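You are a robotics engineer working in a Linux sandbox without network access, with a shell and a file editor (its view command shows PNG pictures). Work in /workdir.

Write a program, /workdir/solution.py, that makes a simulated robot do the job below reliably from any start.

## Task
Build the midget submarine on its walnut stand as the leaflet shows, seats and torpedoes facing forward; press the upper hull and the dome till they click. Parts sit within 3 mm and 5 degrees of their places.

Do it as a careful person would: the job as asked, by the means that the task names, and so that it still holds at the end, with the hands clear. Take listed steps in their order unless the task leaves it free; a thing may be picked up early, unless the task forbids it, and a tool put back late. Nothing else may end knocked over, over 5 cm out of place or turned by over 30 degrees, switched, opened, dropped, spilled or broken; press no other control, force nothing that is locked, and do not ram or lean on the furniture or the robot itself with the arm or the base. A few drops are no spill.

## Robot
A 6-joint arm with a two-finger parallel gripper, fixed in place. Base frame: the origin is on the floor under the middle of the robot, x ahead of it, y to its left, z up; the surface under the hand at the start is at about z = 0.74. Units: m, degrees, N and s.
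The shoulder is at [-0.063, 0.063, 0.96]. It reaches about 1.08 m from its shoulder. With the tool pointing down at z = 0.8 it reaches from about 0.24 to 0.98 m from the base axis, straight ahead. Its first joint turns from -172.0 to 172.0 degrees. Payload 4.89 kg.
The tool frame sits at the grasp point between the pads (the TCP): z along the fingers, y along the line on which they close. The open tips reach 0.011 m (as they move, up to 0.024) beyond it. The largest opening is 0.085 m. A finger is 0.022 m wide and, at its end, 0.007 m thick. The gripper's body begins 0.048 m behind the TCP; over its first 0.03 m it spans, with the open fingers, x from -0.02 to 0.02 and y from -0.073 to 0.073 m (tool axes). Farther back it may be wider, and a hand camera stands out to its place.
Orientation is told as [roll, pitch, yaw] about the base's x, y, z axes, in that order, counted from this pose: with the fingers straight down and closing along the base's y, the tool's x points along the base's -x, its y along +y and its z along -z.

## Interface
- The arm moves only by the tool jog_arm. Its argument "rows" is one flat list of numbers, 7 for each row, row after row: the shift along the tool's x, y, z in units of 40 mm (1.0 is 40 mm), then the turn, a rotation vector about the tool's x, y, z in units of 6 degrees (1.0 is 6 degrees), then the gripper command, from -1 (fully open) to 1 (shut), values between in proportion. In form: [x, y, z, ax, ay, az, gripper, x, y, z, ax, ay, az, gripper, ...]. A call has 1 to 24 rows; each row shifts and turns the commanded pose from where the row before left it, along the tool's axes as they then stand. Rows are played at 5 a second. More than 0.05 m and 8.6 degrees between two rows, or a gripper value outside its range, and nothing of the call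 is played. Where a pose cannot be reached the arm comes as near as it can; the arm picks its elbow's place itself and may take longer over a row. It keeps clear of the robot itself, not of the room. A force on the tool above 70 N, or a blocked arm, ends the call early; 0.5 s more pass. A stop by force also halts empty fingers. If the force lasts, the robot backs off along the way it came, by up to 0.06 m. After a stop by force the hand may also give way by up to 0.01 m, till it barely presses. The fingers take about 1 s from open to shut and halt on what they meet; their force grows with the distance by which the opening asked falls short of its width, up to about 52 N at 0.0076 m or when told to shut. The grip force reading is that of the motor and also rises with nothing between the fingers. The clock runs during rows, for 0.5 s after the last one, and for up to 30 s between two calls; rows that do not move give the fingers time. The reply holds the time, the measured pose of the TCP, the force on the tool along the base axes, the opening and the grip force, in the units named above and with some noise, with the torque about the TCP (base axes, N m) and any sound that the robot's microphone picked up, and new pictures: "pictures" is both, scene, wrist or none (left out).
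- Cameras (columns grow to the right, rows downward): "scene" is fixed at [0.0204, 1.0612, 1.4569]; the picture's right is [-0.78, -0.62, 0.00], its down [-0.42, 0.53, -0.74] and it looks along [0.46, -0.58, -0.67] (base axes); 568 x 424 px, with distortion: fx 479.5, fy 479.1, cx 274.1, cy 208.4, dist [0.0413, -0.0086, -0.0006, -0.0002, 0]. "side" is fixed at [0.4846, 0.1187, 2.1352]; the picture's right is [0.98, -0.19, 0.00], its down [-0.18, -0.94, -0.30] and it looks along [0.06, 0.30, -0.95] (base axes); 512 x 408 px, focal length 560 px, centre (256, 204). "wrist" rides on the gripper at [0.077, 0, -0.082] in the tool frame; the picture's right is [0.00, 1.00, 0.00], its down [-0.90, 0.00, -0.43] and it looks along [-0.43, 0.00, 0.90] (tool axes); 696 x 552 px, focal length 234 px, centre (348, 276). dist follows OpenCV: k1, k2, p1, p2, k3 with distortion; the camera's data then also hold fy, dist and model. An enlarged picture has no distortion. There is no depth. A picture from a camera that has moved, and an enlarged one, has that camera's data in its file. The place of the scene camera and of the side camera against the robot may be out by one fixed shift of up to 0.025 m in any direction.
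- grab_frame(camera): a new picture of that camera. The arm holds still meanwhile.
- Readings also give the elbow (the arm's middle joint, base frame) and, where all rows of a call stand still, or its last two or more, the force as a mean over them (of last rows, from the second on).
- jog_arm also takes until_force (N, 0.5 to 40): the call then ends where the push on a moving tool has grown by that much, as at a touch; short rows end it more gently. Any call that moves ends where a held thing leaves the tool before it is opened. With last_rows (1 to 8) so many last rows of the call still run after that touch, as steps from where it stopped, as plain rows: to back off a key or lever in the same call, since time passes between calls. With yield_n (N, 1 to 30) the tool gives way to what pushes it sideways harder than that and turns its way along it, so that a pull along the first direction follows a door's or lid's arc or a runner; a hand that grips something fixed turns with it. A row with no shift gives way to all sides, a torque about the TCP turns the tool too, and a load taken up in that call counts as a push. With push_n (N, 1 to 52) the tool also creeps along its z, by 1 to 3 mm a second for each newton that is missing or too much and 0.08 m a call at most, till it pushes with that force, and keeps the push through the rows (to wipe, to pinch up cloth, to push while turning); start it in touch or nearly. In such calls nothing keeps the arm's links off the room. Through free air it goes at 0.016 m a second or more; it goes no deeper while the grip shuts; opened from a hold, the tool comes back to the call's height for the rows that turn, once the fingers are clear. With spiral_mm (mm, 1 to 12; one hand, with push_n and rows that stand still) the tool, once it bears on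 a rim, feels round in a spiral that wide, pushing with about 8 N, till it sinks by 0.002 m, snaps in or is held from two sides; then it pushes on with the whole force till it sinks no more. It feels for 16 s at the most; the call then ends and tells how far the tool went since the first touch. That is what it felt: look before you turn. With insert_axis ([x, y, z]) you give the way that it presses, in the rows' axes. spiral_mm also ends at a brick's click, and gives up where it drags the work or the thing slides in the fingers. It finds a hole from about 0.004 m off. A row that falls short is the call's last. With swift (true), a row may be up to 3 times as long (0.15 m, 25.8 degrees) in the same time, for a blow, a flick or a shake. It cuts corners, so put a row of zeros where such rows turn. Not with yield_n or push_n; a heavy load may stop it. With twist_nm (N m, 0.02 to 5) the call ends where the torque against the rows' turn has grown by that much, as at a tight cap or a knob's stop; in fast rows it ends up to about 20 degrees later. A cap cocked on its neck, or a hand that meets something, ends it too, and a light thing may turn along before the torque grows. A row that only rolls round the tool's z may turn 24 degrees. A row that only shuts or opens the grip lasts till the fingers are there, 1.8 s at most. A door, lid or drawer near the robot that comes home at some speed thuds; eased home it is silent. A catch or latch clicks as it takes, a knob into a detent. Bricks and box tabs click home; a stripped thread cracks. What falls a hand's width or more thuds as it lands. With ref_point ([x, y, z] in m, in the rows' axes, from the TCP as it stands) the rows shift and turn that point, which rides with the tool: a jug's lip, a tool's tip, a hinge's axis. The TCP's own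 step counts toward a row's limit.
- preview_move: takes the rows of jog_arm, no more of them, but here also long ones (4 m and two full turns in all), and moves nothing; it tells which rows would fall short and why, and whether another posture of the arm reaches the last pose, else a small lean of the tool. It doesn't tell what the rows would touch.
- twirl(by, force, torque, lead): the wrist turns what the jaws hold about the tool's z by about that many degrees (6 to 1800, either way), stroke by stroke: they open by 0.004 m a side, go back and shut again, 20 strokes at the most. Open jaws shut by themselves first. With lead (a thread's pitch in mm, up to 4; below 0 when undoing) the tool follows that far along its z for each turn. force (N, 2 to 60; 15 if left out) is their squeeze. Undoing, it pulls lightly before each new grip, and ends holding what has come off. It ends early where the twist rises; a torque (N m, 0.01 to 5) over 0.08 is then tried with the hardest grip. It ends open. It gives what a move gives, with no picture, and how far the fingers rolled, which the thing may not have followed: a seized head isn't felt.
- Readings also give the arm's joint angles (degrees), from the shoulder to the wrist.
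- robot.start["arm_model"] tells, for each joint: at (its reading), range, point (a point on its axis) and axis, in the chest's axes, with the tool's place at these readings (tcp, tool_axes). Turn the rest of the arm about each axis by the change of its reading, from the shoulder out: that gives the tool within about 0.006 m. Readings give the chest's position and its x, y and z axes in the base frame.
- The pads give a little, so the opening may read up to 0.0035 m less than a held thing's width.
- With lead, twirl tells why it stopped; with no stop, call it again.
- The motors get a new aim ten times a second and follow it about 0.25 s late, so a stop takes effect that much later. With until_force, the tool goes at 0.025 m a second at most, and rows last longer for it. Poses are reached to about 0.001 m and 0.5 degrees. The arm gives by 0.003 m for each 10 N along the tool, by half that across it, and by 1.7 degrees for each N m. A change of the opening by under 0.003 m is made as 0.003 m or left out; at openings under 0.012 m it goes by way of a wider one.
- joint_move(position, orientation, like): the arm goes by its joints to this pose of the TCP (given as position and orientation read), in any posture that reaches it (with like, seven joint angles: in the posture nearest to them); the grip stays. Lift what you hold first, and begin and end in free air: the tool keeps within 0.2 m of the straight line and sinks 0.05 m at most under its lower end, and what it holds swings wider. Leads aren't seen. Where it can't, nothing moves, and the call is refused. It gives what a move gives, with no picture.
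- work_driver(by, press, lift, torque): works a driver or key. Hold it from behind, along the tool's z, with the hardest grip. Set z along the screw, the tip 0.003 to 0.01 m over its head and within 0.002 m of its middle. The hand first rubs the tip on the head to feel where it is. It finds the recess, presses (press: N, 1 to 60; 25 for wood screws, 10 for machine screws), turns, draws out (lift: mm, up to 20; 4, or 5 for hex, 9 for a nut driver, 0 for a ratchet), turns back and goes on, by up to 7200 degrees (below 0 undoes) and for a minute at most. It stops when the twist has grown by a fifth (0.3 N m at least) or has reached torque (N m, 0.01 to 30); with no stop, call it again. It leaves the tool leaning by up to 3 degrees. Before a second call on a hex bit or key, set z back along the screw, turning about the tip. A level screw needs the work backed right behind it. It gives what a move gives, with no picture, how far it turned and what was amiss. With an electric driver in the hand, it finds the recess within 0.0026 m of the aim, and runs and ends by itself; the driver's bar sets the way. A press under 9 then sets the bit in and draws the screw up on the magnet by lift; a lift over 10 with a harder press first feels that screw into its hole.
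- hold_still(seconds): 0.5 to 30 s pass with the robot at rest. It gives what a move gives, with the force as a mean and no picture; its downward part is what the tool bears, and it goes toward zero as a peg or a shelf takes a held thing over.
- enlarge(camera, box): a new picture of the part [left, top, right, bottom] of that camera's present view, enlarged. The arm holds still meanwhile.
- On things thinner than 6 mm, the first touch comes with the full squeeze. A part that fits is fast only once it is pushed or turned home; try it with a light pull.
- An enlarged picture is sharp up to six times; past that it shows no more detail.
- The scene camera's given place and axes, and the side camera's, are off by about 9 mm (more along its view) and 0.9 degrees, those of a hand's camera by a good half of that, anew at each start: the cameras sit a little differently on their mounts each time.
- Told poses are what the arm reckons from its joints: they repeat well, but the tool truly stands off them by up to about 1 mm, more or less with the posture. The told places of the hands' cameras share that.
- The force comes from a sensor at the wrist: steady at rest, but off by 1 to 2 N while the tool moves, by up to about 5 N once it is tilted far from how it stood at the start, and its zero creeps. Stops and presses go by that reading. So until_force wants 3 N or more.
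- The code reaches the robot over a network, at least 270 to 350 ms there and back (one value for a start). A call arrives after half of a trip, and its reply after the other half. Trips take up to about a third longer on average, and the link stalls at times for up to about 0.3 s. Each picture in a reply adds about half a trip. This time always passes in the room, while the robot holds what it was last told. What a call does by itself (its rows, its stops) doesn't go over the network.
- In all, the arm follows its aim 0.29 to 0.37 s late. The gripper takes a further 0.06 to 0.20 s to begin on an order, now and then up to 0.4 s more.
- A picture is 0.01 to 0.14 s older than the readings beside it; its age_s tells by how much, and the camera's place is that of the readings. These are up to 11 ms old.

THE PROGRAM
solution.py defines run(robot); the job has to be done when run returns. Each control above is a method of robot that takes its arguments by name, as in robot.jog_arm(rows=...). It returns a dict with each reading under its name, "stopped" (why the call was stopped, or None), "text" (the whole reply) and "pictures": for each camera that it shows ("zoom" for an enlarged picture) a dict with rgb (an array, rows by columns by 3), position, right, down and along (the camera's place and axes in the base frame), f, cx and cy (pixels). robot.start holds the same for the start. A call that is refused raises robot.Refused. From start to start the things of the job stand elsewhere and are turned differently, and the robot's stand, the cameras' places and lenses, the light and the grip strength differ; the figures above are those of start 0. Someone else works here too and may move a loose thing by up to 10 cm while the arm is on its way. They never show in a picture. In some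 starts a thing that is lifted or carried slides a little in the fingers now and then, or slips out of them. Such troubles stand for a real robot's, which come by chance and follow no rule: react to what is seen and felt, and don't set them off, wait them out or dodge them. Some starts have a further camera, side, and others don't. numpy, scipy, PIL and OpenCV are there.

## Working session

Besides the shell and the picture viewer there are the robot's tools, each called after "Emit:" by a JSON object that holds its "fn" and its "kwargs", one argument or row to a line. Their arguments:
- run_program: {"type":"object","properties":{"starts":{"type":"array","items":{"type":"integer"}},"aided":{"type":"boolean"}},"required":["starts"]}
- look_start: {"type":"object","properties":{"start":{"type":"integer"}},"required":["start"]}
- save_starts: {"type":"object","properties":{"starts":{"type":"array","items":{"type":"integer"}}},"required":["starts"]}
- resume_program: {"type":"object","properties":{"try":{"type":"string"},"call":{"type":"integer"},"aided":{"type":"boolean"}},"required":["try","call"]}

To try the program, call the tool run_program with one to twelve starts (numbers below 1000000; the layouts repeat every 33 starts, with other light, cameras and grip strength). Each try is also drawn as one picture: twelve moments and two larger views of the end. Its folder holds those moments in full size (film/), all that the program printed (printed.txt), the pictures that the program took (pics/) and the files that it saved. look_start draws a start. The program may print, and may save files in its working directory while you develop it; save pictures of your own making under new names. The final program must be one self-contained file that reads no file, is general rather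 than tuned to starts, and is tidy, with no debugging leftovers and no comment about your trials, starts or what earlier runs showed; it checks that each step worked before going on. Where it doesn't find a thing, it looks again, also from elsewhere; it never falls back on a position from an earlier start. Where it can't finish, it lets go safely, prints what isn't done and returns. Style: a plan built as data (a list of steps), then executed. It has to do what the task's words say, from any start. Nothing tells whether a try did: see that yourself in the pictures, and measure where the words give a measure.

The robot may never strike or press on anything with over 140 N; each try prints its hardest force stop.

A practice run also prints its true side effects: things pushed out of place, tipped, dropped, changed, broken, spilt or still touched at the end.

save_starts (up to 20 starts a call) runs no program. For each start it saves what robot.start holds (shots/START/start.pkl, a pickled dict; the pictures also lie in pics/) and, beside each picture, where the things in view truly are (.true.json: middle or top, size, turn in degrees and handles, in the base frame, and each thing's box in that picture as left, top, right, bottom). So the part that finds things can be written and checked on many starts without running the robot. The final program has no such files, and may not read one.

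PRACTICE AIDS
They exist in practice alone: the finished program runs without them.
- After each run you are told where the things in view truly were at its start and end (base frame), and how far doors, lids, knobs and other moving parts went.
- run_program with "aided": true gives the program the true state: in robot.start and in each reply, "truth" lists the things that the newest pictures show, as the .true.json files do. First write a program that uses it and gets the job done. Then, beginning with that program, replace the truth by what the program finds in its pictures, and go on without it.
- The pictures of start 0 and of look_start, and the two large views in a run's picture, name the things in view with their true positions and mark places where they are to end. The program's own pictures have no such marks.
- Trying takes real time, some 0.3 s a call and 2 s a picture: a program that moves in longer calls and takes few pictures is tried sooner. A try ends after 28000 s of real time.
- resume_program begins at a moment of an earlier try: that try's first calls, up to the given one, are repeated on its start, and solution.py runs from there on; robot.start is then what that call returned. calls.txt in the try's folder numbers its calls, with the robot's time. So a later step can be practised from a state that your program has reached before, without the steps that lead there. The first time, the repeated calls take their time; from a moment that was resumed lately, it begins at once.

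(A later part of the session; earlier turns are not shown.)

```bash
cd /workdir; cat src/00_head.py src/10_geom.py src/20_kit.py
```

```text
"""Builds the midget submarine kit on its walnut stand.

Every part is known as a small solid model. The wrist camera, calibrated against the grid of the
cutting mat, finds each part by fitting that model to its pictures. Lengths are in millimetres.
"""

import contextlib
import copy
import itertools
from collections import Counter, namedtuple
from functools import cached_property, lru_cache

import cv2
import numpy as np
from scipy.optimize import least_squares
from scipy.spatial import ConvexHull
from scipy.spatial.distance import cdist
from scipy.spatial.transform import Rotation


# ---------------------------------------------------------------- frames

X, Y, Z = np.eye(3)
RANDOM = np.random.default_rng(0)


def unit(v):
    v = np.asarray(v, float)
    return v / np.maximum(np.linalg.norm(v, axis=-1, keepdims=True), 1e-12)


def spin(vector):
    """Rotation matrix of a rotation vector in radians."""
    return cv2.Rodrigues(np.asarray(vector, float))[0]


def spin_vector(R):
    return Rotation.from_matrix(R[:3, :3]).as_rotvec()


def frame(R=None, t=(0, 0, 0)):
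    T = np.eye(4)
    if R is not None:
        T[:3, :3] = R
    T[:3, 3] = t
    return T


def shift(*t):
    return frame(None, t if len(t) == 3 else t[0])


def turn(axis, degrees):
    return frame(spin(unit(axis) * np.radians(degrees)))


def inverse(T):
    return frame(T[:3, :3].T, -T[:3, :3].T @ T[:3, 3])


def carry(T, points):
    return np.asarray(points, float) @ T[:3, :3].T + T[:3, 3]


def angle(a, b):
    return np.degrees(np.arccos(np.clip(unit(a) @ unit(b), -1, 1)))


def apart(A, B):
    """Distance and angle between two frames."""
    cosine = (np.sum(A[:3, :3] * B[:3, :3]) - 1) / 2
    return np.linalg.norm(A[:3, 3] - B[:3, 3]), np.degrees(np.arccos(np.clip(cosine, -1, 1)))


def swing(a, b):
    """The shortest rotation that takes direction a to direction b."""
    axis = np.cross(unit(a), unit(b))
    if np.linalg.norm(axis) < 1e-9:
        axis = np.cross(a, X if abs(unit(a)[0]) < 0.9 else Y)
    return turn(axis, angle(a, b))


def about(point, T):
    return shift(point) @ T @ shift(-np.asarray(point, float))


def between(A, B, share):
    R = A[:3, :3] @ spin(spin_vector(A[:3, :3].T @ B[:3, :3]) * share)
    return frame(R, A[:3, 3] + (B[:3, 3] - A[:3, 3]) * share)


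# ---------------------------------------------------------------- shapes

def span(value):
    return (-value, value) if np.isscalar(value) else value


def box(x, y, z, bevel=0.0, facets=2):
    """Corners of a box; each size is a range or a half width."""
    corners = np.array([(a, b, c) for a in span(x) for b in span(y) for c in span(z)], float)
    if not bevel:
        return corners
    inward = np.sign(corners.mean(0) - corners)
    ball = unit([d for d in itertools.product(range(facets), repeat=3) if max(d) == facets - 1])
    return np.concatenate([corners + inward * bevel * (1 - d) for d in ball])


def lathe(axis, profile, at=(0, 0, 0), sides=24, arc=(0, 360)):
    """Points of a turned body; the profile lists (place along the axis, radius)."""
    u, v = (X, Y) if axis is Z else (Y, Z)
    angles = np.radians(np.linspace(*arc, sides + 1))[:sides if arc[1] - arc[0] == 360 else None]
    ring = np.outer(np.cos(angles), u) + np.outer(np.sin(angles), v)
    return np.concatenate([np.add(at, axis * s + ring * r) for s, r in profile])


def rod(axis, ends, radius, at=(0, 0, 0), sides=24, arc=(0, 360)):
    return lathe(axis, [(s, radius) for s in span(ends)], at, sides, arc)


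def prism(axis, outline, ends):
    """An outline drawn along an axis."""
    return np.array([np.insert(np.array(p, float), int(np.argmax(axis)), s)
                     for p in outline for s in span(ends)])


def mirrored(outline):
    return [(a, side * b) for a, b in outline for side in (1, -1)]


def tapered(x, y, z, lead):
    """A box whose top edges are cut back by the lead: (along x, along y, down)."""
    (x0, x1), (y0, y1), (z0, z1) = span(x), span(y), z
    return np.r_[box(x, y, (z0, z1 - lead[2])),
                 box((x0 + lead[0], x1 - lead[0]), (y0 + lead[1], y1 - lead[1]), (z1, z1))]


class Solid:
    """The convex hull of some points, less the convex holes cut into it."""

    def __init__(self, points, paint, holes=()):
        self.points, self.colour, self.paint = np.asarray(points, float), paint, PAINT_INDEX[paint]
        self.holes = [Solid(hole, paint) for hole in holes]
        hull = ConvexHull(self.points)
        _, first, face = np.unique(np.round(hull.equations, 4) + 0.0, axis=0,
                                   return_index=True, return_inverse=True)
        self.normals, self.offsets = hull.equations[first, :3], hull.equations[first, 3]
        face = face.ravel()
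        self.edges = np.array([(*np.delete(corners, k), face[i], face[j])
                               for i, corners in enumerate(hull.simplices)
                               for k, j in enumerate(hull.neighbors[i]) if face[i] < face[j]])
        self.triangles = self.points[hull.simplices]
        self.facing = hull.equations[:, :3]
        self.low, self.high = self.points.min(0), self.points.max(0)

    def moved(self, T):
        return Solid(carry(T, self.points), self.colour, [carry(T, hole.points) for hole in self.holes])

    def interval(self, origin, rays):
        """Where rays enter and leave the hull, and through which faces."""
        slope = rays @ self.normals.T
        slope[np.abs(slope) < 1e-9] = 1e-9
        t = -(self.normals @ origin + self.offsets) / slope
        enter, leave = np.where(slope < 0, t, -np.inf), np.where(slope > 0, t, np.inf)
        i, j, rows = enter.argmax(1), leave.argmin(1), np.arange(len(rays))
        return enter[rows, i], leave[rows, j], i, j

    def cast(self, origin, rays):
        near, far, face, _ = self.interval(origin, rays)
        normal = self.normals[face]
        for hole in self.holes:
            start, end, _, face = hole.interval(origin, rays)
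            through = (start < near) & (near < end)
            near = np.where(through, end, near)
            normal[through] = -hole.normals[face[through]]
        return np.where((near < far) & (near > 0), near, np.inf), normal

    def clearance(self, points):
        """How far points lie outside the solid, at least; below zero inside."""
        gap = (points @ self.normals.T + self.offsets).max(1)
        for hole in self.holes:
            gap = np.maximum(gap, -hole.clearance(points))
        return gap


class Shape:
    """A rigid thing made of solids."""

    def __init__(self, solids):
        self.solids = list(solids)
        self.lows = np.array([s.low for s in self.solids])
        self.highs = np.array([s.high for s in self.solids])
        self.low, self.high = self.lows.min(0), self.highs.max(0)
        self.middle = (self.low + self.high) / 2
        points = np.concatenate([s.points for s in self.solids])
        self.corners = points[ConvexHull(points).vertices]
        self.radius = np.linalg.norm(self.corners - self.middle, axis=1).max()

    def cast(self, origin, rays):
        """Depth, paint (-1 for a miss) and normal where unit rays meet the shape."""
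        depth, paint = np.full(len(rays), np.inf), np.full(len(rays), -1)
        normal = np.zeros((len(rays), 3))
        centres = (self.lows + self.highs) / 2 - origin
        reach = np.sum((self.highs - self.lows) ** 2, 1) / 4
        close = (centres @ rays.T) ** 2 >= (np.sum(centres ** 2, 1) - reach)[:, None]
        for solid, chosen in zip(self.solids, close):
            rows = np.flatnonzero(chosen)
            if len(rows):
                t, n = solid.cast(origin, rays[rows])
                nearer = t < depth[rows]
                rows = rows[nearer]
                depth[rows], paint[rows], normal[rows] = t[nearer], solid.paint, n[nearer]
        return depth, paint, normal

    def clearance(self, points, limit=10.0):
        """How far each point lies outside the shape, up to the limit."""
        gap = np.full(len(points), float(limit))
        near = np.flatnonzero(((points > self.low - limit) & (points < self.high + limit)).all(1))
        if len(near):
            points = points[near]
            low, high = points.min(0) - limit, points.max(0) + limit
            for k in np.flatnonzero(((self.highs > low) & (self.lows < high)).all(1)):
                solid = self.solids[k]
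                beyond = np.linalg.norm(np.maximum(np.maximum(solid.low - points, points - solid.high), 0), axis=1)
                rows = np.flatnonzero(beyond < limit)
                if len(rows):
                    least = solid.clearance(points[rows])
                    least = np.where(beyond[rows] > 0, np.maximum(least, beyond[rows]), least)
                    gap[near[rows]] = np.minimum(gap[near[rows]], least)
        return gap

    @cached_property
    def lines(self):
        """Every edge: its two ends, the normals of its faces and whether it belongs to a hole."""
        rows = []
        for solid in self.solids:
            for body in [solid] + solid.holes:
                a, b, left, right = body.edges.T
                rows.append((body.points[a], body.points[b], body.normals[left], body.normals[right],
                             np.full(len(a), body is not solid)))
        return [np.concatenate(column) for column in zip(*rows)]

    def outline(self, eye, spacing):
        """Points on the edges seen from an eye, with the directions along and across each edge."""
        a, b, left, right, hollow = self.lines
        front = np.sum(left * (eye - a), 1) > 0, np.sum(right * (eye - a), 1) > 0
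        sharp = np.sum(left * right, 1) < 0.8
        line = np.flatnonzero((front[0] != front[1]) | (sharp & (front[0] | hollow)))
        seen_length = np.linalg.norm(np.cross(b[line] - a[line], unit(a[line] - eye)), axis=1)
        ends = np.cumsum(seen_length)
        marks = np.arange(spacing / 2, ends[-1], spacing)
        k = np.searchsorted(ends, marks)
        line, share = line[k], 1 - (ends[k] - marks) / seen_length[k]
        points = a[line] + (b[line] - a[line]) * share[:, None]
        along = unit(b[line] - a[line])
        across = unit(np.cross(along, points - eye))
        depth, paint, normal = (v.reshape(2, len(points), *v.shape[1:]) for v in self.cast(
            eye, unit(np.r_[points - 0.12 * across, points + 0.12 * across] - eye)))
        depth = np.minimum(depth, 1e6) - np.linalg.norm(points - eye, axis=1)
        shown = (depth.max(0) > -0.5) & (depth.min(0) > -3) & (depth.min(0) < 3)
        step = np.abs(depth[0] - depth[1]) > 2.5
        crease = np.sum(normal[0] * normal[1], 1) < 0.8
        keep = shown & ((paint[0] != paint[1]) | crease | step) & (paint != PAINT_INDEX["glass"]).all(0)
        return Outline(points[keep], along[keep], across[keep])

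    def skin(self, spacing):
        """Points spread over the surface and along its sharp edges."""
        a, b, left, right, _ = self.lines
        points = [np.concatenate([s.points for s in self.solids])]
        for k in np.flatnonzero((np.sum(left * right, 1) < 0.8) & (np.linalg.norm(b - a, axis=1) > spacing)):
            points.append(np.linspace(a[k], b[k], int(np.linalg.norm(b[k] - a[k]) / spacing) + 2))
        for corners in np.concatenate([s.triangles for s in self.solids]):
            n = int(np.linalg.norm(corners - np.roll(corners, 1, 0), axis=1).max() / spacing) + 1
            i, j = np.triu_indices(n + 1)
            points.append(np.c_[i, j - i, n - j] / n @ corners)
        points = np.concatenate(points)
        points = np.concatenate([some[np.abs(self.clearance(some, 1.0)) < 0.05]
                                 for some in np.array_split(points, len(points) // 20000 + 1)])
        outermost = np.argsort(-np.linalg.norm(points - self.middle, axis=1), kind="stable")
        _, first = np.unique(np.floor(points[outermost] / spacing), axis=0, return_index=True)
        return points[outermost[first]]


Outline = namedtuple("Outline", "points along across")


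# ---------------------------------------------------------------- the kit

# Each paint in shade and in full light: brightness, red, blue and the spreads of red and blue,
# on the scales of View.colours.
PAINTS = {
    "mat": ((-0.70, -0.28, -0.11, 0.04, 0.035), (0.25, -0.28, -0.10, 0.035, 0.02)),
    "table": ((0.00, 0.00, -0.02, 0.025, 0.025), (0.90, 0.00, 0.00, 0.015, 0.015)),
    "red": ((-1.07, 0.72, -0.21, 0.10, 0.04), (0.17, 0.73, -0.01, 0.18, 0.04)),
    "blue": ((-1.07, -0.56, 0.30, 0.10, 0.07), (0.21, -0.34, 0.36, 0.09, 0.05)),
    "green": ((-1.13, -0.42, -0.39, 0.06, 0.04), (0.06, -0.23, -0.26, 0.06, 0.05)),
    "black": ((-1.50, -0.16, -0.04, 0.10, 0.06), (-0.45, -0.02, 0.03, 0.06, 0.04)),
    "orange": ((-0.73, 0.46, -0.60, 0.07, 0.09), (0.35, 0.38, -0.44, 0.03, 0.06)),
    "cream": ((-0.60, 0.03, -0.13, 0.03, 0.04), (0.76, 0.02, -0.08, 0.02, 0.02)),
    "brass": ((-1.20, 0.30, -0.95, 0.20, 0.25), (0.80, 0.10, -0.48, 0.10, 0.16)),
    "steel": ((-0.39, -0.11, -0.08, 0.09, 0.06), (0.77, -0.01, 0.05, 0.06, 0.04)),
    "sky": ((-0.03, -0.19, 0.05, 0.02, 0.02), (0.74, -0.15, 0.08, 0.02, 0.02)),
    "grey": ((-0.30, -0.10, 0.03, 0.03, 0.03), (0.67, -0.05, 0.08, 0.02, 0.02)),
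    "slate": ((-0.80, -0.10, 0.06, 0.04, 0.03), (0.12, -0.06, 0.09, 0.02, 0.02)),
    "glass": ((-0.39, -0.21, -0.02, 0.08, 0.05), (0.13, -0.09, 0.04, 0.05, 0.03)),
    "walnut": ((-1.10, 0.28, -0.26, 0.12, 0.07), (0.22, 0.23, -0.08, 0.09, 0.06)),
    "wood": ((-0.50, 0.11, -0.31, 0.04, 0.04), (0.55, 0.14, -0.23, 0.03, 0.03)),
}
PAINT_INDEX = {name: k for k, name in enumerate(PAINTS)}
SIDES = (1, -1)
MAT = (380.0, 180.0, 10.0)  # half length, half width, thickness
GRID = 20.0
POCKET_FLOOR = -12.0
CRADLE_Y = 47.0
HULL = [(-165, 5.2), (-110, 19.5), (-85.5, 24), (110, 24), (130, 22), (148, 17), (160, 10), (165, 3)]


def pocket_block(half_length, height, paint):
    """The foot by which a fitting stands in the lower hull."""
    return Solid(np.r_[box(half_length, 12.6, (1, height)), box(half_length - 0.8, 11.8, (0, 0))], paint)


def battery():
    yield pocket_block(13.6, 24.4, "red")
    for x, y in itertools.product((-9, -3, 3, 9), (-7, 0, 7)):
        yield Solid(rod(Z, (24.4, 26.8), 1.42, (x, y, 0), 8), "steel")


def motor():
    yield pocket_block(11.6, 13.4, "blue")
    yield Solid(lathe(X, [(-10.55, 9.44), (-9.1, 10.55), (9.1, 10.55), (10.55, 9.44)], (0, 0, 18.55)), "blue")
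    for side in SIDES:
        yield Solid(rod(X, 1.1, 10.9, (6 * side, 0, 18.55)), "steel")


def engine():
    yield pocket_block(17.6, 22, "green")
    yield Solid(box(16.23, 6.18, (20, 27.35), 1), "green")
    for x in np.arange(-12.5, 13, 5):
        yield Solid(rod(Z, (27.35, 29.4), 1.52, (x, 0, 0), 8), "steel")
        for side in SIDES:
            pipe = np.array([(6.18, 26.45), (6.18, 25.05), (11.17, 25.7), (11.17, 24.3)])
            yield Solid(prism(X, pipe * (side, 1), (x - 0.5, x + 0.5)), "brass")
            yield Solid(box((x - 0.5, x + 0.5), (10.2 * side, 11.17 * side), (22, 24.3)), "brass")


def seat():
    yield pocket_block(10.55, 15.6, "black")
    yield Solid(box((-7.1, 9.8), 10.55, (15.3, 20.05), 1.4), "orange")
    yield Solid(box((-10.85, -5.85), 10.45, (15.3, 28.8), 1.4), "orange")


def bulkhead():
    yield Solid(np.r_[box(2.15, 12.6, (1, 12.35)), box(1.35, 11.8, (0, 0))], "cream")
    yield Solid(rod(X, 2.15, 19.5, (0, 0, 12.35), 10, (0, 180)), "cream")


def mast():
    yield Solid(lathe(Z, [(0, 2.3), (1, 2.85), (13.9, 2.85)], sides=16), "black")
    yield Solid(rod(Z, (13.9, 36), 4.92), "black")
    yield Solid(lathe(Z, [(36, 8), (40, 8), (44, 4)]), "black")


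def periscope():
    yield Solid(lathe(Z, [(0, 2.3), (1, 2.85), (13.9, 2.85)], sides=16), "steel")
    yield Solid(lathe(Z, [(13.9, 5.48), (34.5, 5.48), (36, 4.55)]), "steel")
    yield Solid(rod(Z, (36, 62), 2.48, sides=16), "steel")
    yield Solid(lathe(Z, [(62, 3.6), (68.5, 3.6), (70, 2.6)], sides=16), "steel")


def dome():
    yield Solid(rod(Z, (0, 9), 10.9, sides=32), "black", [rod(Z, (-0.1, 7), 7.4)])
    yield Solid(lathe(Z, [(9, 10.87), (14.1, 9.55), (17.9, 6.2), (20.85, 1.9)], sides=32), "sky")


def fin():
    yield Solid(box(14, 6.45, (0, 10.7)), "grey", [box(9.5, 3.5, (-0.1, 7.5))])
    yield Solid(prism(Y, [(-14, 10.7), (14, 10.7), (-2.9, 33.7), (-14, 33.7)], 1.86), "grey")


def propeller():
    yield Solid(rod(X, 6, 14.9, sides=32), "brass", [rod(X, 6.1, 12.9, sides=32)])
    yield Solid(rod(X, 6, 4.7, sides=16), "brass", [rod(X, 6.1, 2.8, sides=16)])


def tower():
    plan = mirrored([(-40.4, 4.3), (-28, 12), (-8, 15), (24, 15), (37.1, 9.9), (42, 3)])
    holes = [rod(Z, (17.5, 32), 3.4, (28 * side, 0, 0), 16) for side in SIDES]
    yield Solid(prism(Z, plan, (0, 31.85)), "grey", holes + [box(20.5, 5.5, (-0.1, 7.5))])
    yield Solid(lathe(Z, [(31.85, 6.95), (36.6, 6.95), (38, 6)]), "slate")


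def casing():
    plan = mirrored([(-30.85, 8.93), (9, 8.93), (30.85, 1.9)])
    yield Solid(prism(Z, plan, (0, 12.6)), "slate", [box((-18.4, 12.6), 4.5, (-0.1, 7.5))])
    yield Solid(rod(Z, (12.6, 12.9), 3.6, (-14.5, 0, 0), 16), "brass")


def nameplate():
    yield Solid(np.r_[box(35, 2.04, (1.35, 23.4)), box(34, 1, (0, 0))], "brass")


def torpedo():
    yield Solid(lathe(X, [(-92.5, 1.5), (-66.8, 7.15), (-52.6, 9.08), (65.8, 9.08)]), "grey")
    yield Solid(lathe(X, [(65.8, 9.08), (80.6, 8.94), (89.2, 8.03), (96.3, 6.03), (101.3, 2.8)]), "red")
    yield Solid(rod(X, (-99.6, -92.5), 9.05), "grey")


def lower_hull():
    yield Solid(lathe(X, HULL, sides=12, arc=(180, 360)), "slate", [box((-83, 108), 13, (POCKET_FLOOR, 0.1))])
    yield Solid(box((-60, 80), 7.8, (-33.9, -20)), "slate")
    yield Solid(rod(X, (-180, -164), 2, (0, 0, -2.1), 12), "steel")
    for x in (-100, 125):
        yield Solid(lathe(Z, [(0, 3), (5.5, 3), (7, 2)], (x, 0, 0), 12), "slate")
    for x in (-57.5, -18.5, -10.5, 14.5, 39.5, 47.5, 78.5):
        yield Solid(tapered((x - 1.5, x + 1.5), 13, (POCKET_FLOOR, 0), (0.75, 0, 1.2)), "cream")
    for x in (-40, 60):
        for side in SIDES:
            yield Solid(box((x - 3, x + 3), (12 * side, 59.4 * side), (-27.9, -24.3)), "slate")
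            yield Solid(box((x - 3, x + 3), (12 * side, 20.6 * side), (-24.3, -12)), "slate")
        for y in np.outer(SIDES, (CRADLE_Y - 10.95, CRADLE_Y + 10.95)).ravel():
            yield Solid(tapered((x - 3, x + 3), (y - 1.5, y + 1.5), (-24.4, -13.75), (0.8, 0.8, 1.5)), "slate")


def upper_hull():
    def shell(profile, paint):
        return Solid(lathe(X, profile, sides=12, arc=(0, 180)), paint)

    yield shell(HULL[:3] + [(-82.8, 24)], "grey")
    yield shell([(108.3, 24)] + HULL[3:], "grey")
    yield shell([(-82.8, 23.7), (108.3, 23.7)], "glass")
    for x in (-14.3, 43.6):
        yield shell([(x - 1.6, 24.6), (x + 1.6, 24.6)], "grey")
    yield Solid(prism(X, [(-12, 20.9), (12, 20.9), (-6.2, 23.3), (6.2, 23.3), (0, 24.1)], (-82.8, 108.3)), "grey")
    yield Solid(box((-70, 122), 9, (20, 26.8)), "grey")
    yield Solid(box((-151.8, -118.4), 5.6, (3, 18)), "grey")
    for x, y, z in (((-8, 32), 5, (26.8, 33.8)), ((75, 105), 4, (26.8, 33.8)), ((-144, -126), 2.9, (18, 25))):
        yield Solid(tapered(x, y, z, (1, 1, 1.3)), "slate")


def stand():
    yield Solid(box(124.85, (-21.8, 84.85), (0, 18.1), 3.1, 3), "walnut")
    yield Solid(box(39.8, (-18.85, -7.25), (18.1, 25.65)), "walnut", [box(35.45, (-15.6, -10.55), (19.3, 25.9))])
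    for pillar in ((-65.8, -40.25), (60.25, 85.8)):
        yield Solid(box(pillar, (28.15, 51.85), (18.1, 45.7)), "brass", [box((-60.4, 80.4), (31.65, 48.35), (37.4, 46))])


def tip_depth(opening):
    """How far the finger tips reach beyond the TCP."""
    return np.sqrt(57.5 ** 2 - (opening / 2 - 5.7) ** 2) - 33


CAMERA_MOUNT = frame(np.array([(0, 1, 0), (-0.903, 0, -0.4297), (-0.4297, 0, 0.903)]).T, (76.9, 0, -82.2))


@lru_cache(maxsize=None)
def gripper(opening):
    """The hand in the tool's frame; its first two solids are the pads."""
    def pivot(y, z, radius=5.0):
        return [(y + radius * np.cos(a), z + radius * np.sin(a)) for a in np.arange(8) * np.pi / 4]

    y, tip = opening / 2, tip_depth(opening)
    crank = 0.508 - np.arcsin((y - 5.7) / 57.5)
    knuckle = pivot(30.6 + 32.1 * np.cos(crank), -83.5 + 32.1 * np.sin(crank))
    inner, outer = pivot(y + 7.5, tip - 44.5), pivot(y + 25.5, tip - 51)
    links = [([(y, tip), (y + 7.5, tip), (y, tip - 37.5), (y + 7.5, tip - 37.5)], 11),
             ([(y + 7.5, tip - 8), (y + 12.5, tip - 9), (y + 13.5, tip - 19)] + inner + outer, 7.5),
             (outer + knuckle, 13.5), (inner + pivot(13.2, -77.5, 6), 17.5)]
    bodies = [prism(X, np.array(outline) * (side, 1), half) for outline, half in links for side in SIDES]
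    bodies += [rod(Z, (-290, -105), 40, sides=12), np.r_[rod(Z, (-105, -105), 38, sides=12), box(19, 30, (-64, -64))],
               box((-60, -33), 17, (-123, -78)), carry(CAMERA_MOUNT, box(17, 17, (-30, -8))),
               prism(Y, [(30, -122), (30, -138), (85, -92), (85, -108)], 8)]
    return Shape(Solid(points, "black") for points in bodies)
```

```bash
cd /workdir; cat src/30_arm.py src/40_camera.py src/50_fit.py
```

```text
# ---------------------------------------------------------------- the arm

DOWN = np.diag([-1.0, 1.0, -1.0])
FULL_OPENING = 85.0
ROWS_PER_CALL = 24
GIVE = 0.3  # millimetres by which the arm gives for each newton


class Trouble(Exception):
    """Something that keeps the present step from going on as planned."""


class Linkage:
    """The arm's geometry in the posture that it starts in."""

    def __init__(self, start):
        model = start["arm_model"]
        joints = [k for k, axis in enumerate(model["axis"]) if any(axis)]
        axis = np.array(model["axis"])[joints]
        *point, tcp = 1000 * (np.r_[np.array(model["point"])[joints], [model["tcp"]]] + start["chest position"])
        self.limits = np.array(model["range"])[joints]
        self.shoulder = point[0]
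        self.side = (point[4] - point[0]) @ axis[1]
        self.upper, self.fore = (np.linalg.norm(np.cross(point[k + 1] - point[k], axis[1])) for k in (1, 2))
        self.wrist = (point[4] - point[5]) @ axis[4]
        self.hand = (tcp - point[4]) @ axis[5]

    def solve(self, poses):
        """For a stack of tool poses: joint angles, reach to spare and the middles of the arm's last housings."""
        x, y, z, tcp = np.moveaxis(poses[:, :3], 2, 0)
        hub = tcp - self.hand * z
        flat = (hub - self.shoulder)[:, :2]
        radius = np.maximum(np.linalg.norm(flat, axis=1), self.side + 1)
        base = np.arctan2(flat[:, 1], flat[:, 0]) - np.arcsin(self.side / radius)
        ahead = np.c_[np.cos(base), np.sin(base), 0 * base]
        left = np.cross(Z, ahead)
        back = unit(np.cross(left, z))
        knee = hub + self.wrist * back
        out, up = np.sum((knee - self.shoulder) * ahead, 1), knee[:, 2] - self.shoulder[2]
        stretch = np.hypot(out, up)
        cosine = (stretch ** 2 - self.upper ** 2 - self.fore ** 2) / (2 * self.upper * self.fore)
        elbow = np.arccos(np.clip(cosine, -1, 1))
        lift = np.arctan2(out, up) - np.arctan2(self.fore * np.sin(elbow), self.upper + self.fore * np.cos(elbow))
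        slant = np.arctan2(-np.sum(back * ahead, 1), -back[:, 2])
        angles = np.degrees(np.c_[base, lift, elbow, lift + elbow + np.pi / 2 - slant,
                                  np.arccos(np.clip(np.sum(z * left, 1), -1, 1)),
                                  np.arctan2(-np.sum(back * y, 1), np.sum(back * x, 1))])
        heel = knee - 0.95 * self.side * left
        forearm = ahead * np.sin(lift + elbow)[:, None] + Z * np.cos(lift + elbow)[:, None]
        housings = np.stack([hub, knee, heel, heel - 110 * forearm, heel - 220 * forearm], 1)
        return angles, self.upper + self.fore - stretch, housings

    def reaches(self, poses, spare=4.0):
        angles, slack, _ = self.solve(poses)
        within = ((angles > self.limits[:, 0] + 4) & (angles < self.limits[:, 1] - 4)).all(1)
        return within & (slack > spare) & (np.abs(angles[:, 4] - 90) < 72)

    def blend(self, A, B, shares):
        """Poses on the straight line from A to B that turn the way the wrist's joints do."""
        a, b = self.solve(np.array([A, B]))[0]
        poses = []
        for share in shares:
            base, lift, elbow, bend, yaw, roll = a + (b - a) * share
            pose = (turn(Z, base) @ turn(Y, lift + elbow - bend) @ turn(X, 90 - yaw)
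                    @ frame(DOWN) @ turn(Z, roll))
            pose[:3, 3] = A[:3, 3] + (B[:3, 3] - A[:3, 3]) * share
            poses.append(pose)
        return poses


class Arm:
    """Moves the tool through poses and keeps the newest readings.

    Rows shift the commanded pose, which the tool reaches only to about a millimetre; the aim is the
    running estimate of that pose.
    """

    def __init__(self, robot):
        self.robot, self.linkage, self.clicks = robot, Linkage(robot.start), 0
        self.note(robot.start)
        self.asked, self.aim, self.steady = self.opening, self.pose, 0
        self.load = self.hold = None

    @property
    def load_pose(self):
        return self.pose @ inverse(self.hold)

    def note(self, reply):
        R = Rotation.from_euler("xyz", reply["orientation"], degrees=True).as_matrix() @ DOWN
        self.pose = frame(R, 1000 * np.array(reply["position"]))
        self.opening = 1000 * reply["opening"]
        self.force = np.array(reply["wrist_force"])
        self.clicks += any(sound in str(reply.get("heard")) for sound in ("snap", "click"))
        self.reply = reply
        return reply

    def line(self, A, B, step=45.0, degrees=7.6):
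        """The poses after A on the way to B, a row apart."""
        a, b = self.linkage.solve(np.array([A, B]))[0]
        count = max(1, int(np.ceil(max(apart(A, B)[0] / step, np.abs(b - a)[4:].max() / degrees))))
        while True:
            poses = self.linkage.blend(A, B, np.arange(1, count + 1) / count)
            if max(apart(P, Q)[1] for P, Q in zip([A] + poses, poses)) <= degrees:
                return poses
            count += 1

    def play(self, poses, rest=0, **options):
        """Sends poses as rows, each told from the one before; returns why it was stopped, if it was."""
        poses = [self.aim, *poses]
        poses += poses[-1:] * rest
        grip = float(np.clip(1 - 2 * self.asked / FULL_OPENING, -1, 1))
        steps = [inverse(A) @ B for A, B in zip(poses, poses[1:])]
        rows = [[*step[:3, 3] / 40, *np.degrees(spin_vector(step)) / 6, grip] for step in steps]
        for first in range(0, len(rows), ROWS_PER_CALL):
            chunk = np.ravel(rows[first:first + ROWS_PER_CALL]).tolist()
            try:
                stopped = self.note(self.robot.jog_arm(rows=chunk, **options))["stopped"]
            except self.robot.Refused as refusal:
                self.aim = self.pose
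                raise Trouble(f"the move was refused: {refusal}") from None
            if stopped:
                break
        if stopped or np.any(np.greater(apart(poses[-1], self.pose), (2, 1))):
            self.aim, self.steady = self.pose, 0
        else:
            self.steady = 0 if apart(poses[0], poses[-1])[0] > 60 else min(self.steady + 1, 4)
            self.aim = between(poses[-1], self.pose, 1 / (self.steady + 1))
        if self.load and (self.opening < self.asked + 1.5 or "left the tool" in (stopped or "")):
            self.load = None
            raise Trouble("it slipped out of the fingers")
        return stopped

    def move(self, *goals, step=45.0):
        """Goes through free air, from goal to goal."""
        poses = [self.aim]
        for goal in goals:
            if np.any(np.greater(apart(poses[-1], goal), 0.02)):
                poses += self.line(poses[-1], goal, step) + [goal]
        stopped = self.play(poses[1:] or goals[-1:])
        if stopped or np.any(np.greater(apart(self.pose, goals[-1]), (8, 3))):
            raise Trouble(stopped or "the arm fell short of its aim")

    def settle(self, goal, way, points, tolerance):
        """Comes at a pose anew till some points of the tool's frame are that close to their lines along the way."""
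        for attempt in range(10):
            errors = np.cross(carry(self.pose, points) - carry(goal, points), way)
            if np.linalg.norm(errors, axis=1).max() < tolerance * (1 + attempt / 8):
                break
            aside = shift(3.5 * unit(np.cross(way, RANDOM.normal(size=3))) - 4 * way)
            askew = turn(RANDOM.normal(size=3), 1.2 * (np.ptp(points, axis=0).max() > 80))
            if stopped := self.play([*self.line(self.aim, aside @ goal @ askew, 12), goal], rest=2):
                raise Trouble(stopped)

    def feel(self, goal, force, step):
        """Goes slowly towards a pose; tells whether it met something on the way."""
        return bool(self.play(self.line(self.aim, goal, step), rest=1, until_force=force))

    def press(self, way, force, free, reach):
        """Pushes with up to a force over the free reading and within a reach, till it clicks, and eases off.

        Returns the pose at the hardest push.
        """
        def felt():
            return (free - self.force) @ way

        start, clicks = self.pose, self.clicks
        for _ in range(12):
            if felt() > force - 1.5 or self.clicks > clicks or (self.pose - start)[:3, 3] @ way > reach:
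                break
            self.play(self.line(self.aim, shift(way * np.clip(GIVE * (force - felt()), 1.2, 3)) @ self.aim, 1.5), rest=2)
        deepest = self.pose
        for _ in range(6):
            if felt() < 3:
                break
            self.play(self.line(self.aim, shift(-way * max(GIVE * felt(), 1.2)) @ self.aim, 3), rest=2)
        return deepest

    def set_opening(self, opening):
        self.asked = float(np.clip(opening, 0, FULL_OPENING))
        self.play([], rest=2)


# ---------------------------------------------------------------- the camera

TABLE_HEIGHT = 740.0


def colour_cast(rgb):
    """The logarithmic tint of a picture's brightest surfaces, which are taken to be white."""
    colours = np.log(cv2.blur(rgb, (5, 5))[::4, ::4].reshape(-1, 3) + 6.0)
    colours = colours[colours.max(1) < np.log(256)]
    white = np.median(colours[colours.sum(1) >= np.percentile(colours.sum(1), 88)], axis=0)
    return (white - white.mean()).astype(np.float32)


class View:
    """A picture with the pose of the camera that took it."""

    def __init__(self, picture, cast=None):
        self.rgb, self.f = picture["rgb"], picture["f"]
        self.cast = colour_cast(self.rgb) if cast is None else cast
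        self.centre = np.array([picture["cx"], picture["cy"]]) - 0.5
        self.size = np.array(self.rgb.shape[1::-1])
        self.pose = frame(np.array([picture["right"], picture["down"], picture["along"]]).T,
                          1000 * np.array(picture["position"]))
        self.tool, self.screens = None, []

    @property
    def eye(self):
        return self.pose[:3, 3]

    def project(self, points):
        local = (points - self.eye) @ self.pose[:3, :3]
        return local[..., :2] / np.maximum(local[..., 2:], 1.0) * self.f + self.centre

    def shows(self, pixels, margin=1):
        return ((pixels >= margin) & (pixels <= self.size - 1 - margin)).all(-1)

    def rays(self, pixels):
        slopes = (pixels - self.centre) / self.f
        return unit(np.concatenate([slopes, np.ones_like(slopes[..., :1])], -1) @ self.pose[:3, :3].T)

    def on_level(self, pixels, height):
        rays = self.rays(pixels)
        return self.eye + rays * ((height - self.eye[2]) / np.minimum(rays[..., 2:], -1e-3))

    @property
    def tones(self):
        """Logarithmic colours with the cast taken out."""
        rgb = cv2.GaussianBlur(self.rgb.astype(np.float32), (0, 0), 0.9)
        tones = np.log(rgb + 6) - self.cast
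        glare = (rgb.max(2) > 251) & (rgb.min(2) > 170)
        tones[glare] = tones[glare].max(1, keepdims=True)
        return tones

    @cached_property
    def shades(self):
        """Colours on a scale where the grain is about even."""
        return cv2.GaussianBlur(np.sqrt(self.rgb + np.float32(4)), (0, 0), 0.8)

    @property
    def greenness(self):
        """One where the picture has the hue of the cutting mat, else zero."""
        red, green, blue = np.moveaxis(self.tones, 2, 0)
        return ((green - red > 0.1) & (green - blue > 0.02) & (blue - red > 0.03)).astype(np.float32)

    @property
    def whiteness(self):
        """One where the picture has the colour of the table, else zero."""
        red, blue, light = cv2.split(self.colours)
        return ((np.abs(red) < 0.06) & (np.abs(blue) < 0.06) & (light > 0.1)).astype(np.float32)

    @property
    def colours(self):
        """Red and blue against green, and the brightness against that of the mat, all logarithmic."""
        red, green, blue = np.moveaxis(self.tones, 2, 0)
        light, mat = (red + green + blue) / 3, self.greenness > 0
        level = np.percentile(light[mat], 60) if mat.mean() > 0.04 else np.percentile(light, 80) - 0.65
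        return np.dstack([red - green, blue - green, light - level])


def sample(image, pixels):
    """An image's values at any array of pixel places."""
    flat = pixels.reshape(-1, 2).astype(np.float32)
    padded = np.zeros((len(flat) // 1024 + 1, 1024, 2), np.float32)
    padded.reshape(-1, 2)[:len(flat)] = flat
    values = cv2.remap(image, padded, None, cv2.INTER_LINEAR, borderMode=cv2.BORDER_REPLICATE)
    return values.reshape(-1, *image.shape[2:])[:len(flat)].reshape(*pixels.shape[:-1], *image.shape[2:])


class Camera:
    """The wrist camera."""

    def __init__(self, arm):
        self.arm, self.mount = arm, CAMERA_MOUNT
        self.lens = View(arm.robot.start["pictures"]["wrist"])

    def stance(self, target, heading, slant, distance, rise=20.0):
        """The tool pose that shows a target from a heading, this far above the picture's middle."""
        bearing = turn(Z, heading)
        sight = carry(bearing @ turn(Y, -slant), -Z)
        lean = angle(CAMERA_MOUNT[:3, 2], Z)
        pose = bearing @ turn(Y, lean - slant - rise) @ frame(DOWN)
        pose[:3, 3] = target - sight * distance - pose[:3, :3] @ self.mount[:3, 3]
        return pose

    def shoot(self, corner=(0, 0), zoom=1.0):
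        """A picture of a part of the present view, enlarged."""
        size = np.round(self.lens.size / zoom)
        corner = np.clip(np.round(corner), 0, self.lens.size - size)
        reply = self.arm.robot.enlarge(camera="wrist", box=[int(v) for v in (*corner, *(corner + size))])
        view = View(reply["pictures"]["zoom"], self.lens.cast)
        view.pose, view.tool = self.arm.pose @ self.mount, self.arm.pose
        view.screens = [(gripper(round(self.arm.opening)), self.arm.pose)]
        if self.arm.load:
            view.screens.append((self.arm.load.kind.shape, self.arm.load_pose))
        return view

    def frame_up(self, points, most=6.0):
        """A picture enlarged as far as still shows these points."""
        self.lens.pose = self.arm.pose @ self.mount
        pixels = np.clip(self.lens.project(points), 0, self.lens.size)
        zoom = np.clip((self.lens.size / (np.ptp(pixels, axis=0) + 8)).min(), 1, most)
        return self.shoot((pixels.min(0) + pixels.max(0) - self.lens.size / zoom) / 2, zoom)


def rough_mat(views):
    """The mat's frame to a few centimetres: where its rectangle covers the most green."""
    height, cell = TABLE_HEIGHT + MAT[2], 10.0
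    ground = np.stack(np.meshgrid(np.arange(-600, 1400, cell), np.arange(-1300, 1300, cell), [height]), -1)[:, :, 0]
    votes = np.zeros(ground.shape[:2], np.float32)
    for view in views:
        pixels = view.project(ground)
        votes += view.shows(pixels) * (sample(view.greenness, pixels) - 0.1)
    offsets = np.stack(np.meshgrid(*[np.arange(-430, 431, cell)] * 2, [0]), -1)[:, :, 0]
    trials = []
    for yaw in range(0, 180, 3):
        inside = (np.abs(carry(turn(Z, -yaw), offsets)[..., :2]) <= MAT[:2]).all(-1)
        cover = cv2.filter2D(votes, -1, (inside / inside.sum()).astype(np.float32))
        trials.append((cover.max(), shift(ground.reshape(-1, 3)[cover.argmax()]) @ turn(Z, yaw)))
    cover, mat = max(trials, key=lambda trial: trial[0])
    if cover < 0.15:
        raise Trouble("the mat is not in sight")
    return mat if mat[:2, 1] @ mat[:2, 3] > 0 else mat @ turn(Z, 180)


def line_marks(view, mat, reach, rim):
    """Pixels on the mat's rim or grid lines, with the axis across each line and its place on that axis."""
    spots = np.array([(axis, place, along) for axis in (0, 1)
                      for place in (span(MAT[axis]) if rim else np.arange(GRID - MAT[axis], MAT[axis], GRID))
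                      for along in np.arange(GRID / 2 - MAT[1 - axis], MAT[1 - axis], GRID)])
    axis, place = spots[:, 0].astype(int), spots[:, 1]
    across, along = np.eye(3)[axis], np.eye(3)[1 - axis]
    middles = across * place[:, None] + along * spots[:, 2:]
    across = across * np.where(place < 0, -1, 1)[:, None]
    world = carry(mat, middles)
    seen = view.shows(view.project(world), 12) & (np.linalg.norm(world - view.eye, axis=1) < 450)
    axis, place, across, along, middles = (v[seen] for v in (axis, place, across, along, middles))
    band, width = (8.0, 20) if rim else (1.5, 15)
    steps = np.arange(-reach - band, reach + band + 0.01, band / width)
    pixels = view.project(carry(mat, middles[:, None, None] + across[:, None, None] * steps[:, None, None]
                                + along[:, None, None] * np.arange(-4, 4.1, 2)[:, None]))
    green, rows = sample(view.greenness, pixels).mean(2), np.arange(len(axis))
    if rim:
        inside, outside = (np.cumsum(shares, 1) / width for shares in (green, sample(view.whiteness, pixels).mean(2)))
        contrast = (inside[:, width:-width] - inside[:, :-2 * width]) * (outside[:, 2 * width:] - outside[:, width:-width])
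        best = width + contrast.argmax(1)
        clear = (contrast.max(1) > 0.6) & view.shows(pixels[rows, best, 0], 6)
    else:
        light = sample(view.tones, pixels).mean((2, 3))
        best = width + (2 * light[:, width:-width] - light[:, :-2 * width] - light[:, 2 * width:]).argmax(1)
        contrast = light[rows, best] - np.maximum(light[rows, best - width], light[rows, best + width])
        clear = (contrast > 0.03) & (green.mean(1) > 0.7)
    return view.project(carry(mat, middles + across * steps[best, None]))[clear], axis[clear], place[clear]


def calibrate(wide, close, mat):
    """The camera's true mount and the mat's frame, from the mat's rim and then from its grid."""
    def unpack(x):
        mount = CAMERA_MOUNT @ frame(spin(x[:3] / 200), x[3:6])
        for view in wide + close:
            view.pose = view.tool @ mount
        return mount, mat @ shift(x[6:9]) @ turn(Z, x[9] / 5)

    def errors(x):
        guess = unpack(x)[1]
        found = [carry(inverse(guess), view.on_level(pixels, guess[2, 3]))[np.arange(len(axis)), axis] - place
                 for view, (pixels, axis, place) in zip(views, marks)]
        return np.concatenate(found + [x[[0, 1, 2, 3, 4, 5, 8]] * reach / 100] * 8)

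    x = np.zeros(10)
    for views, reach in ((wide, 50), (wide, 20), (wide, 8), (close, 5), (close, 2.5), (wide + close, 1.5)):
        marks = [line_marks(view, unpack(x)[1], reach, rim=views is wide) for view in views]
        x = least_squares(errors, x, loss="cauchy", f_scale=reach / 7).x
    left = np.abs(errors(x))
    if len(left) < 300 or np.median(left) > 0.3:
        raise Trouble("the grid does not fit the pictures")
    return unpack(x)


# ---------------------------------------------------------------- fitting a model to pictures

Fit = namedtuple("Fit", "pose support length")


def hidden(points, eye, blockers):
    """Which points lie behind other things, given as (shape, pose)."""
    behind = np.zeros(len(points), bool)
    for shape, pose in blockers:
        origin, local = carry(inverse(pose), eye), carry(inverse(pose), points)
        behind |= shape.cast(origin, unit(local - origin))[0] < np.linalg.norm(local - origin, axis=1) - 0.3
    return behind


def seen_outline(shape, pose, view, blockers, spacing):
    outline = shape.outline(carry(inverse(pose), view.eye), spacing)
    points = carry(pose, outline.points)
    seen = view.shows(view.project(points), 4)
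    seen[seen] = ~hidden(points[seen], view.eye, [*view.screens, *blockers])
    return Outline(*(column[seen] for column in outline))


def edge_offsets(view, points, along, across, reach):
    """How far across from each point the picture shows an edge, and how clearly."""
    pixel = np.median(np.linalg.norm(points - view.eye, axis=1)) / view.f
    step = max(pixel / 2, reach / 25)
    width = max(2, round(max(1.5 * pixel, reach / 8) / step))
    steps = np.arange(-int(reach / step) - width - 1, int(reach / step) + width + 2) * step
    pixels = view.project(points[:, None, None] + across[:, None, None] * steps[:, None, None]
                          + along[:, None, None] * np.array([-0.4, 0, 0.4])[:, None])
    sums = np.cumsum(np.pad(sample(view.shades, pixels).mean(2), ((0, 0), (1, 0), (0, 0))), 1)
    means = (sums[:, width:] - sums[:, :-width]) / width
    change = means[:, width + 1:] - means[:, :-width - 1]
    change = np.linalg.norm(change - 0.6 * change.mean(2, keepdims=True), axis=2)
    before, here, after = change[:, :-2], change[:, 1:-1], change[:, 2:]
    steps = steps[width + 1:-width - 1]
    peaks = here * ((here >= before) & (here > after))
    pick = np.arange(len(points)), (peaks / (peaks + 1) * np.exp(-(steps / reach) ** 2)).argmax(1)
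    fraction = (before - after)[pick] / (2 * (before - 2 * here + after)[pick] - 1e-9)
    strength = peaks[pick] ** 2
    return steps[pick[1]] + np.clip(fraction, -1, 1) * step, strength / (strength + 0.2) * (strength > 0.015)


def fit(shape, guess, views, blockers=(), reaches=(3, 2, 1.2, 0.7), slack=(10, 10, 10, 30, 30, 30), axes=np.eye(3),
        drift=1.0, pivot=None, blind=np.zeros(3)):
    """Moves a shape till its edges lie on those in the pictures.

    The slack tells how far the guess may be off along the axes and about them at the pivot, in millimetres
    and degrees. Each camera may drift along its line of sight, and a little across it where there are
    several. Edges that only tell the place along the blind direction do not count as support.
    """
    pose, drifts, pivot = guess, np.zeros((len(views), 3)), shape.middle if pivot is None else pivot
    hold = np.eye(6 + drifts.size)
    hold[:3, :3] = axes / np.square(slack[:3]) @ axes.T
    hold[3:6, 3:6] = axes / np.radians(slack[3:]) ** 2 @ axes.T
    firm = 25 if len(views) > 1 else 1e4
    spacing = np.clip(shape.radius / 25, 0.9, 3.5)
    for stage, reach in enumerate(reaches):
        if stage % 2 == 0:
            outlines = [seen_outline(shape, pose, view, blockers, spacing) for view in views]
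        middle, rows = carry(pose, pivot), []
        for k, (view, (points, along, across)) in enumerate(zip(views, outlines)):
            if len(points) > 5:
                points, along, across = carry(pose, points), along @ pose[:3, :3].T, across @ pose[:3, :3].T
                own, sight = slice(6 + 3 * k, 9 + 3 * k), unit(points.mean(0) - view.eye)
                hold[own, own] = firm * np.eye(3) + (drift ** -2 - firm) * np.outer(sight, sight)
                slopes = np.c_[across, np.cross(points - middle, across), np.zeros((len(points), drifts.size))]
                slopes[:, own] = -across
                grain = np.linalg.norm(points - view.eye, axis=1) / view.f
                found = edge_offsets(view, points - drifts[k], along, across, max(reach, 1.5 * grain.min()))
                rows.append((slopes, *found, grain))
        if not rows:
            return Fit(guess, 0.0, 0.0)
        slopes, offsets, clarity, grain = map(np.concatenate, zip(*rows))
        gone = np.r_[middle - carry(guess, pivot), spin_vector(pose @ inverse(guess)), drifts.ravel()]
        change, tolerance = np.zeros(len(gone)), np.maximum(0.35 * reach, 0.6 * grain)
        for _ in range(6):
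            weights = clarity / (1 + ((offsets - slopes @ change) / tolerance) ** 2) ** 2 / (0.1 + grain ** 2)
            weighted = slopes.T * weights
            change = np.linalg.solve(weighted @ slopes + hold, weighted @ offsets - hold @ gone)
        pose = shift(change[:3]) @ about(middle, frame(spin(change[3:6]))) @ pose
        drifts += change[6:].reshape(-1, 3)
    close = np.exp(-((offsets - slopes @ change) / np.maximum(0.35, grain)) ** 2)
    counts = 1.001 - (slopes[:, :3] @ blind) ** 2
    return Fit(pose, np.average(close * np.minimum(2 * clarity, 1), weights=counts), counts.sum() * spacing / len(views))


def merit(found):
    """The length of the edges that were found, less a share for those that were not."""
    return (found.support - 0.35) * found.length


def best_fit(shape, guess, views, blockers, hops, **options):
    """Fits from the guess, and again from beside the best fit so far, since edges may catch on their neighbours."""
    best = fit(shape, guess, views, blockers, **options)
    for hop in hops:
        trial = fit(shape, hop @ best.pose, views, blockers, **options)
        if trial.support > best.support and merit(trial) > merit(best) + 0.02 * best.length:
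            best = trial
    return best


def hops_along(*axes, lengths=(3, 6, 3)):
    return [shift(axis * length * side) for length in lengths for axis in axes for side in SIDES]
```

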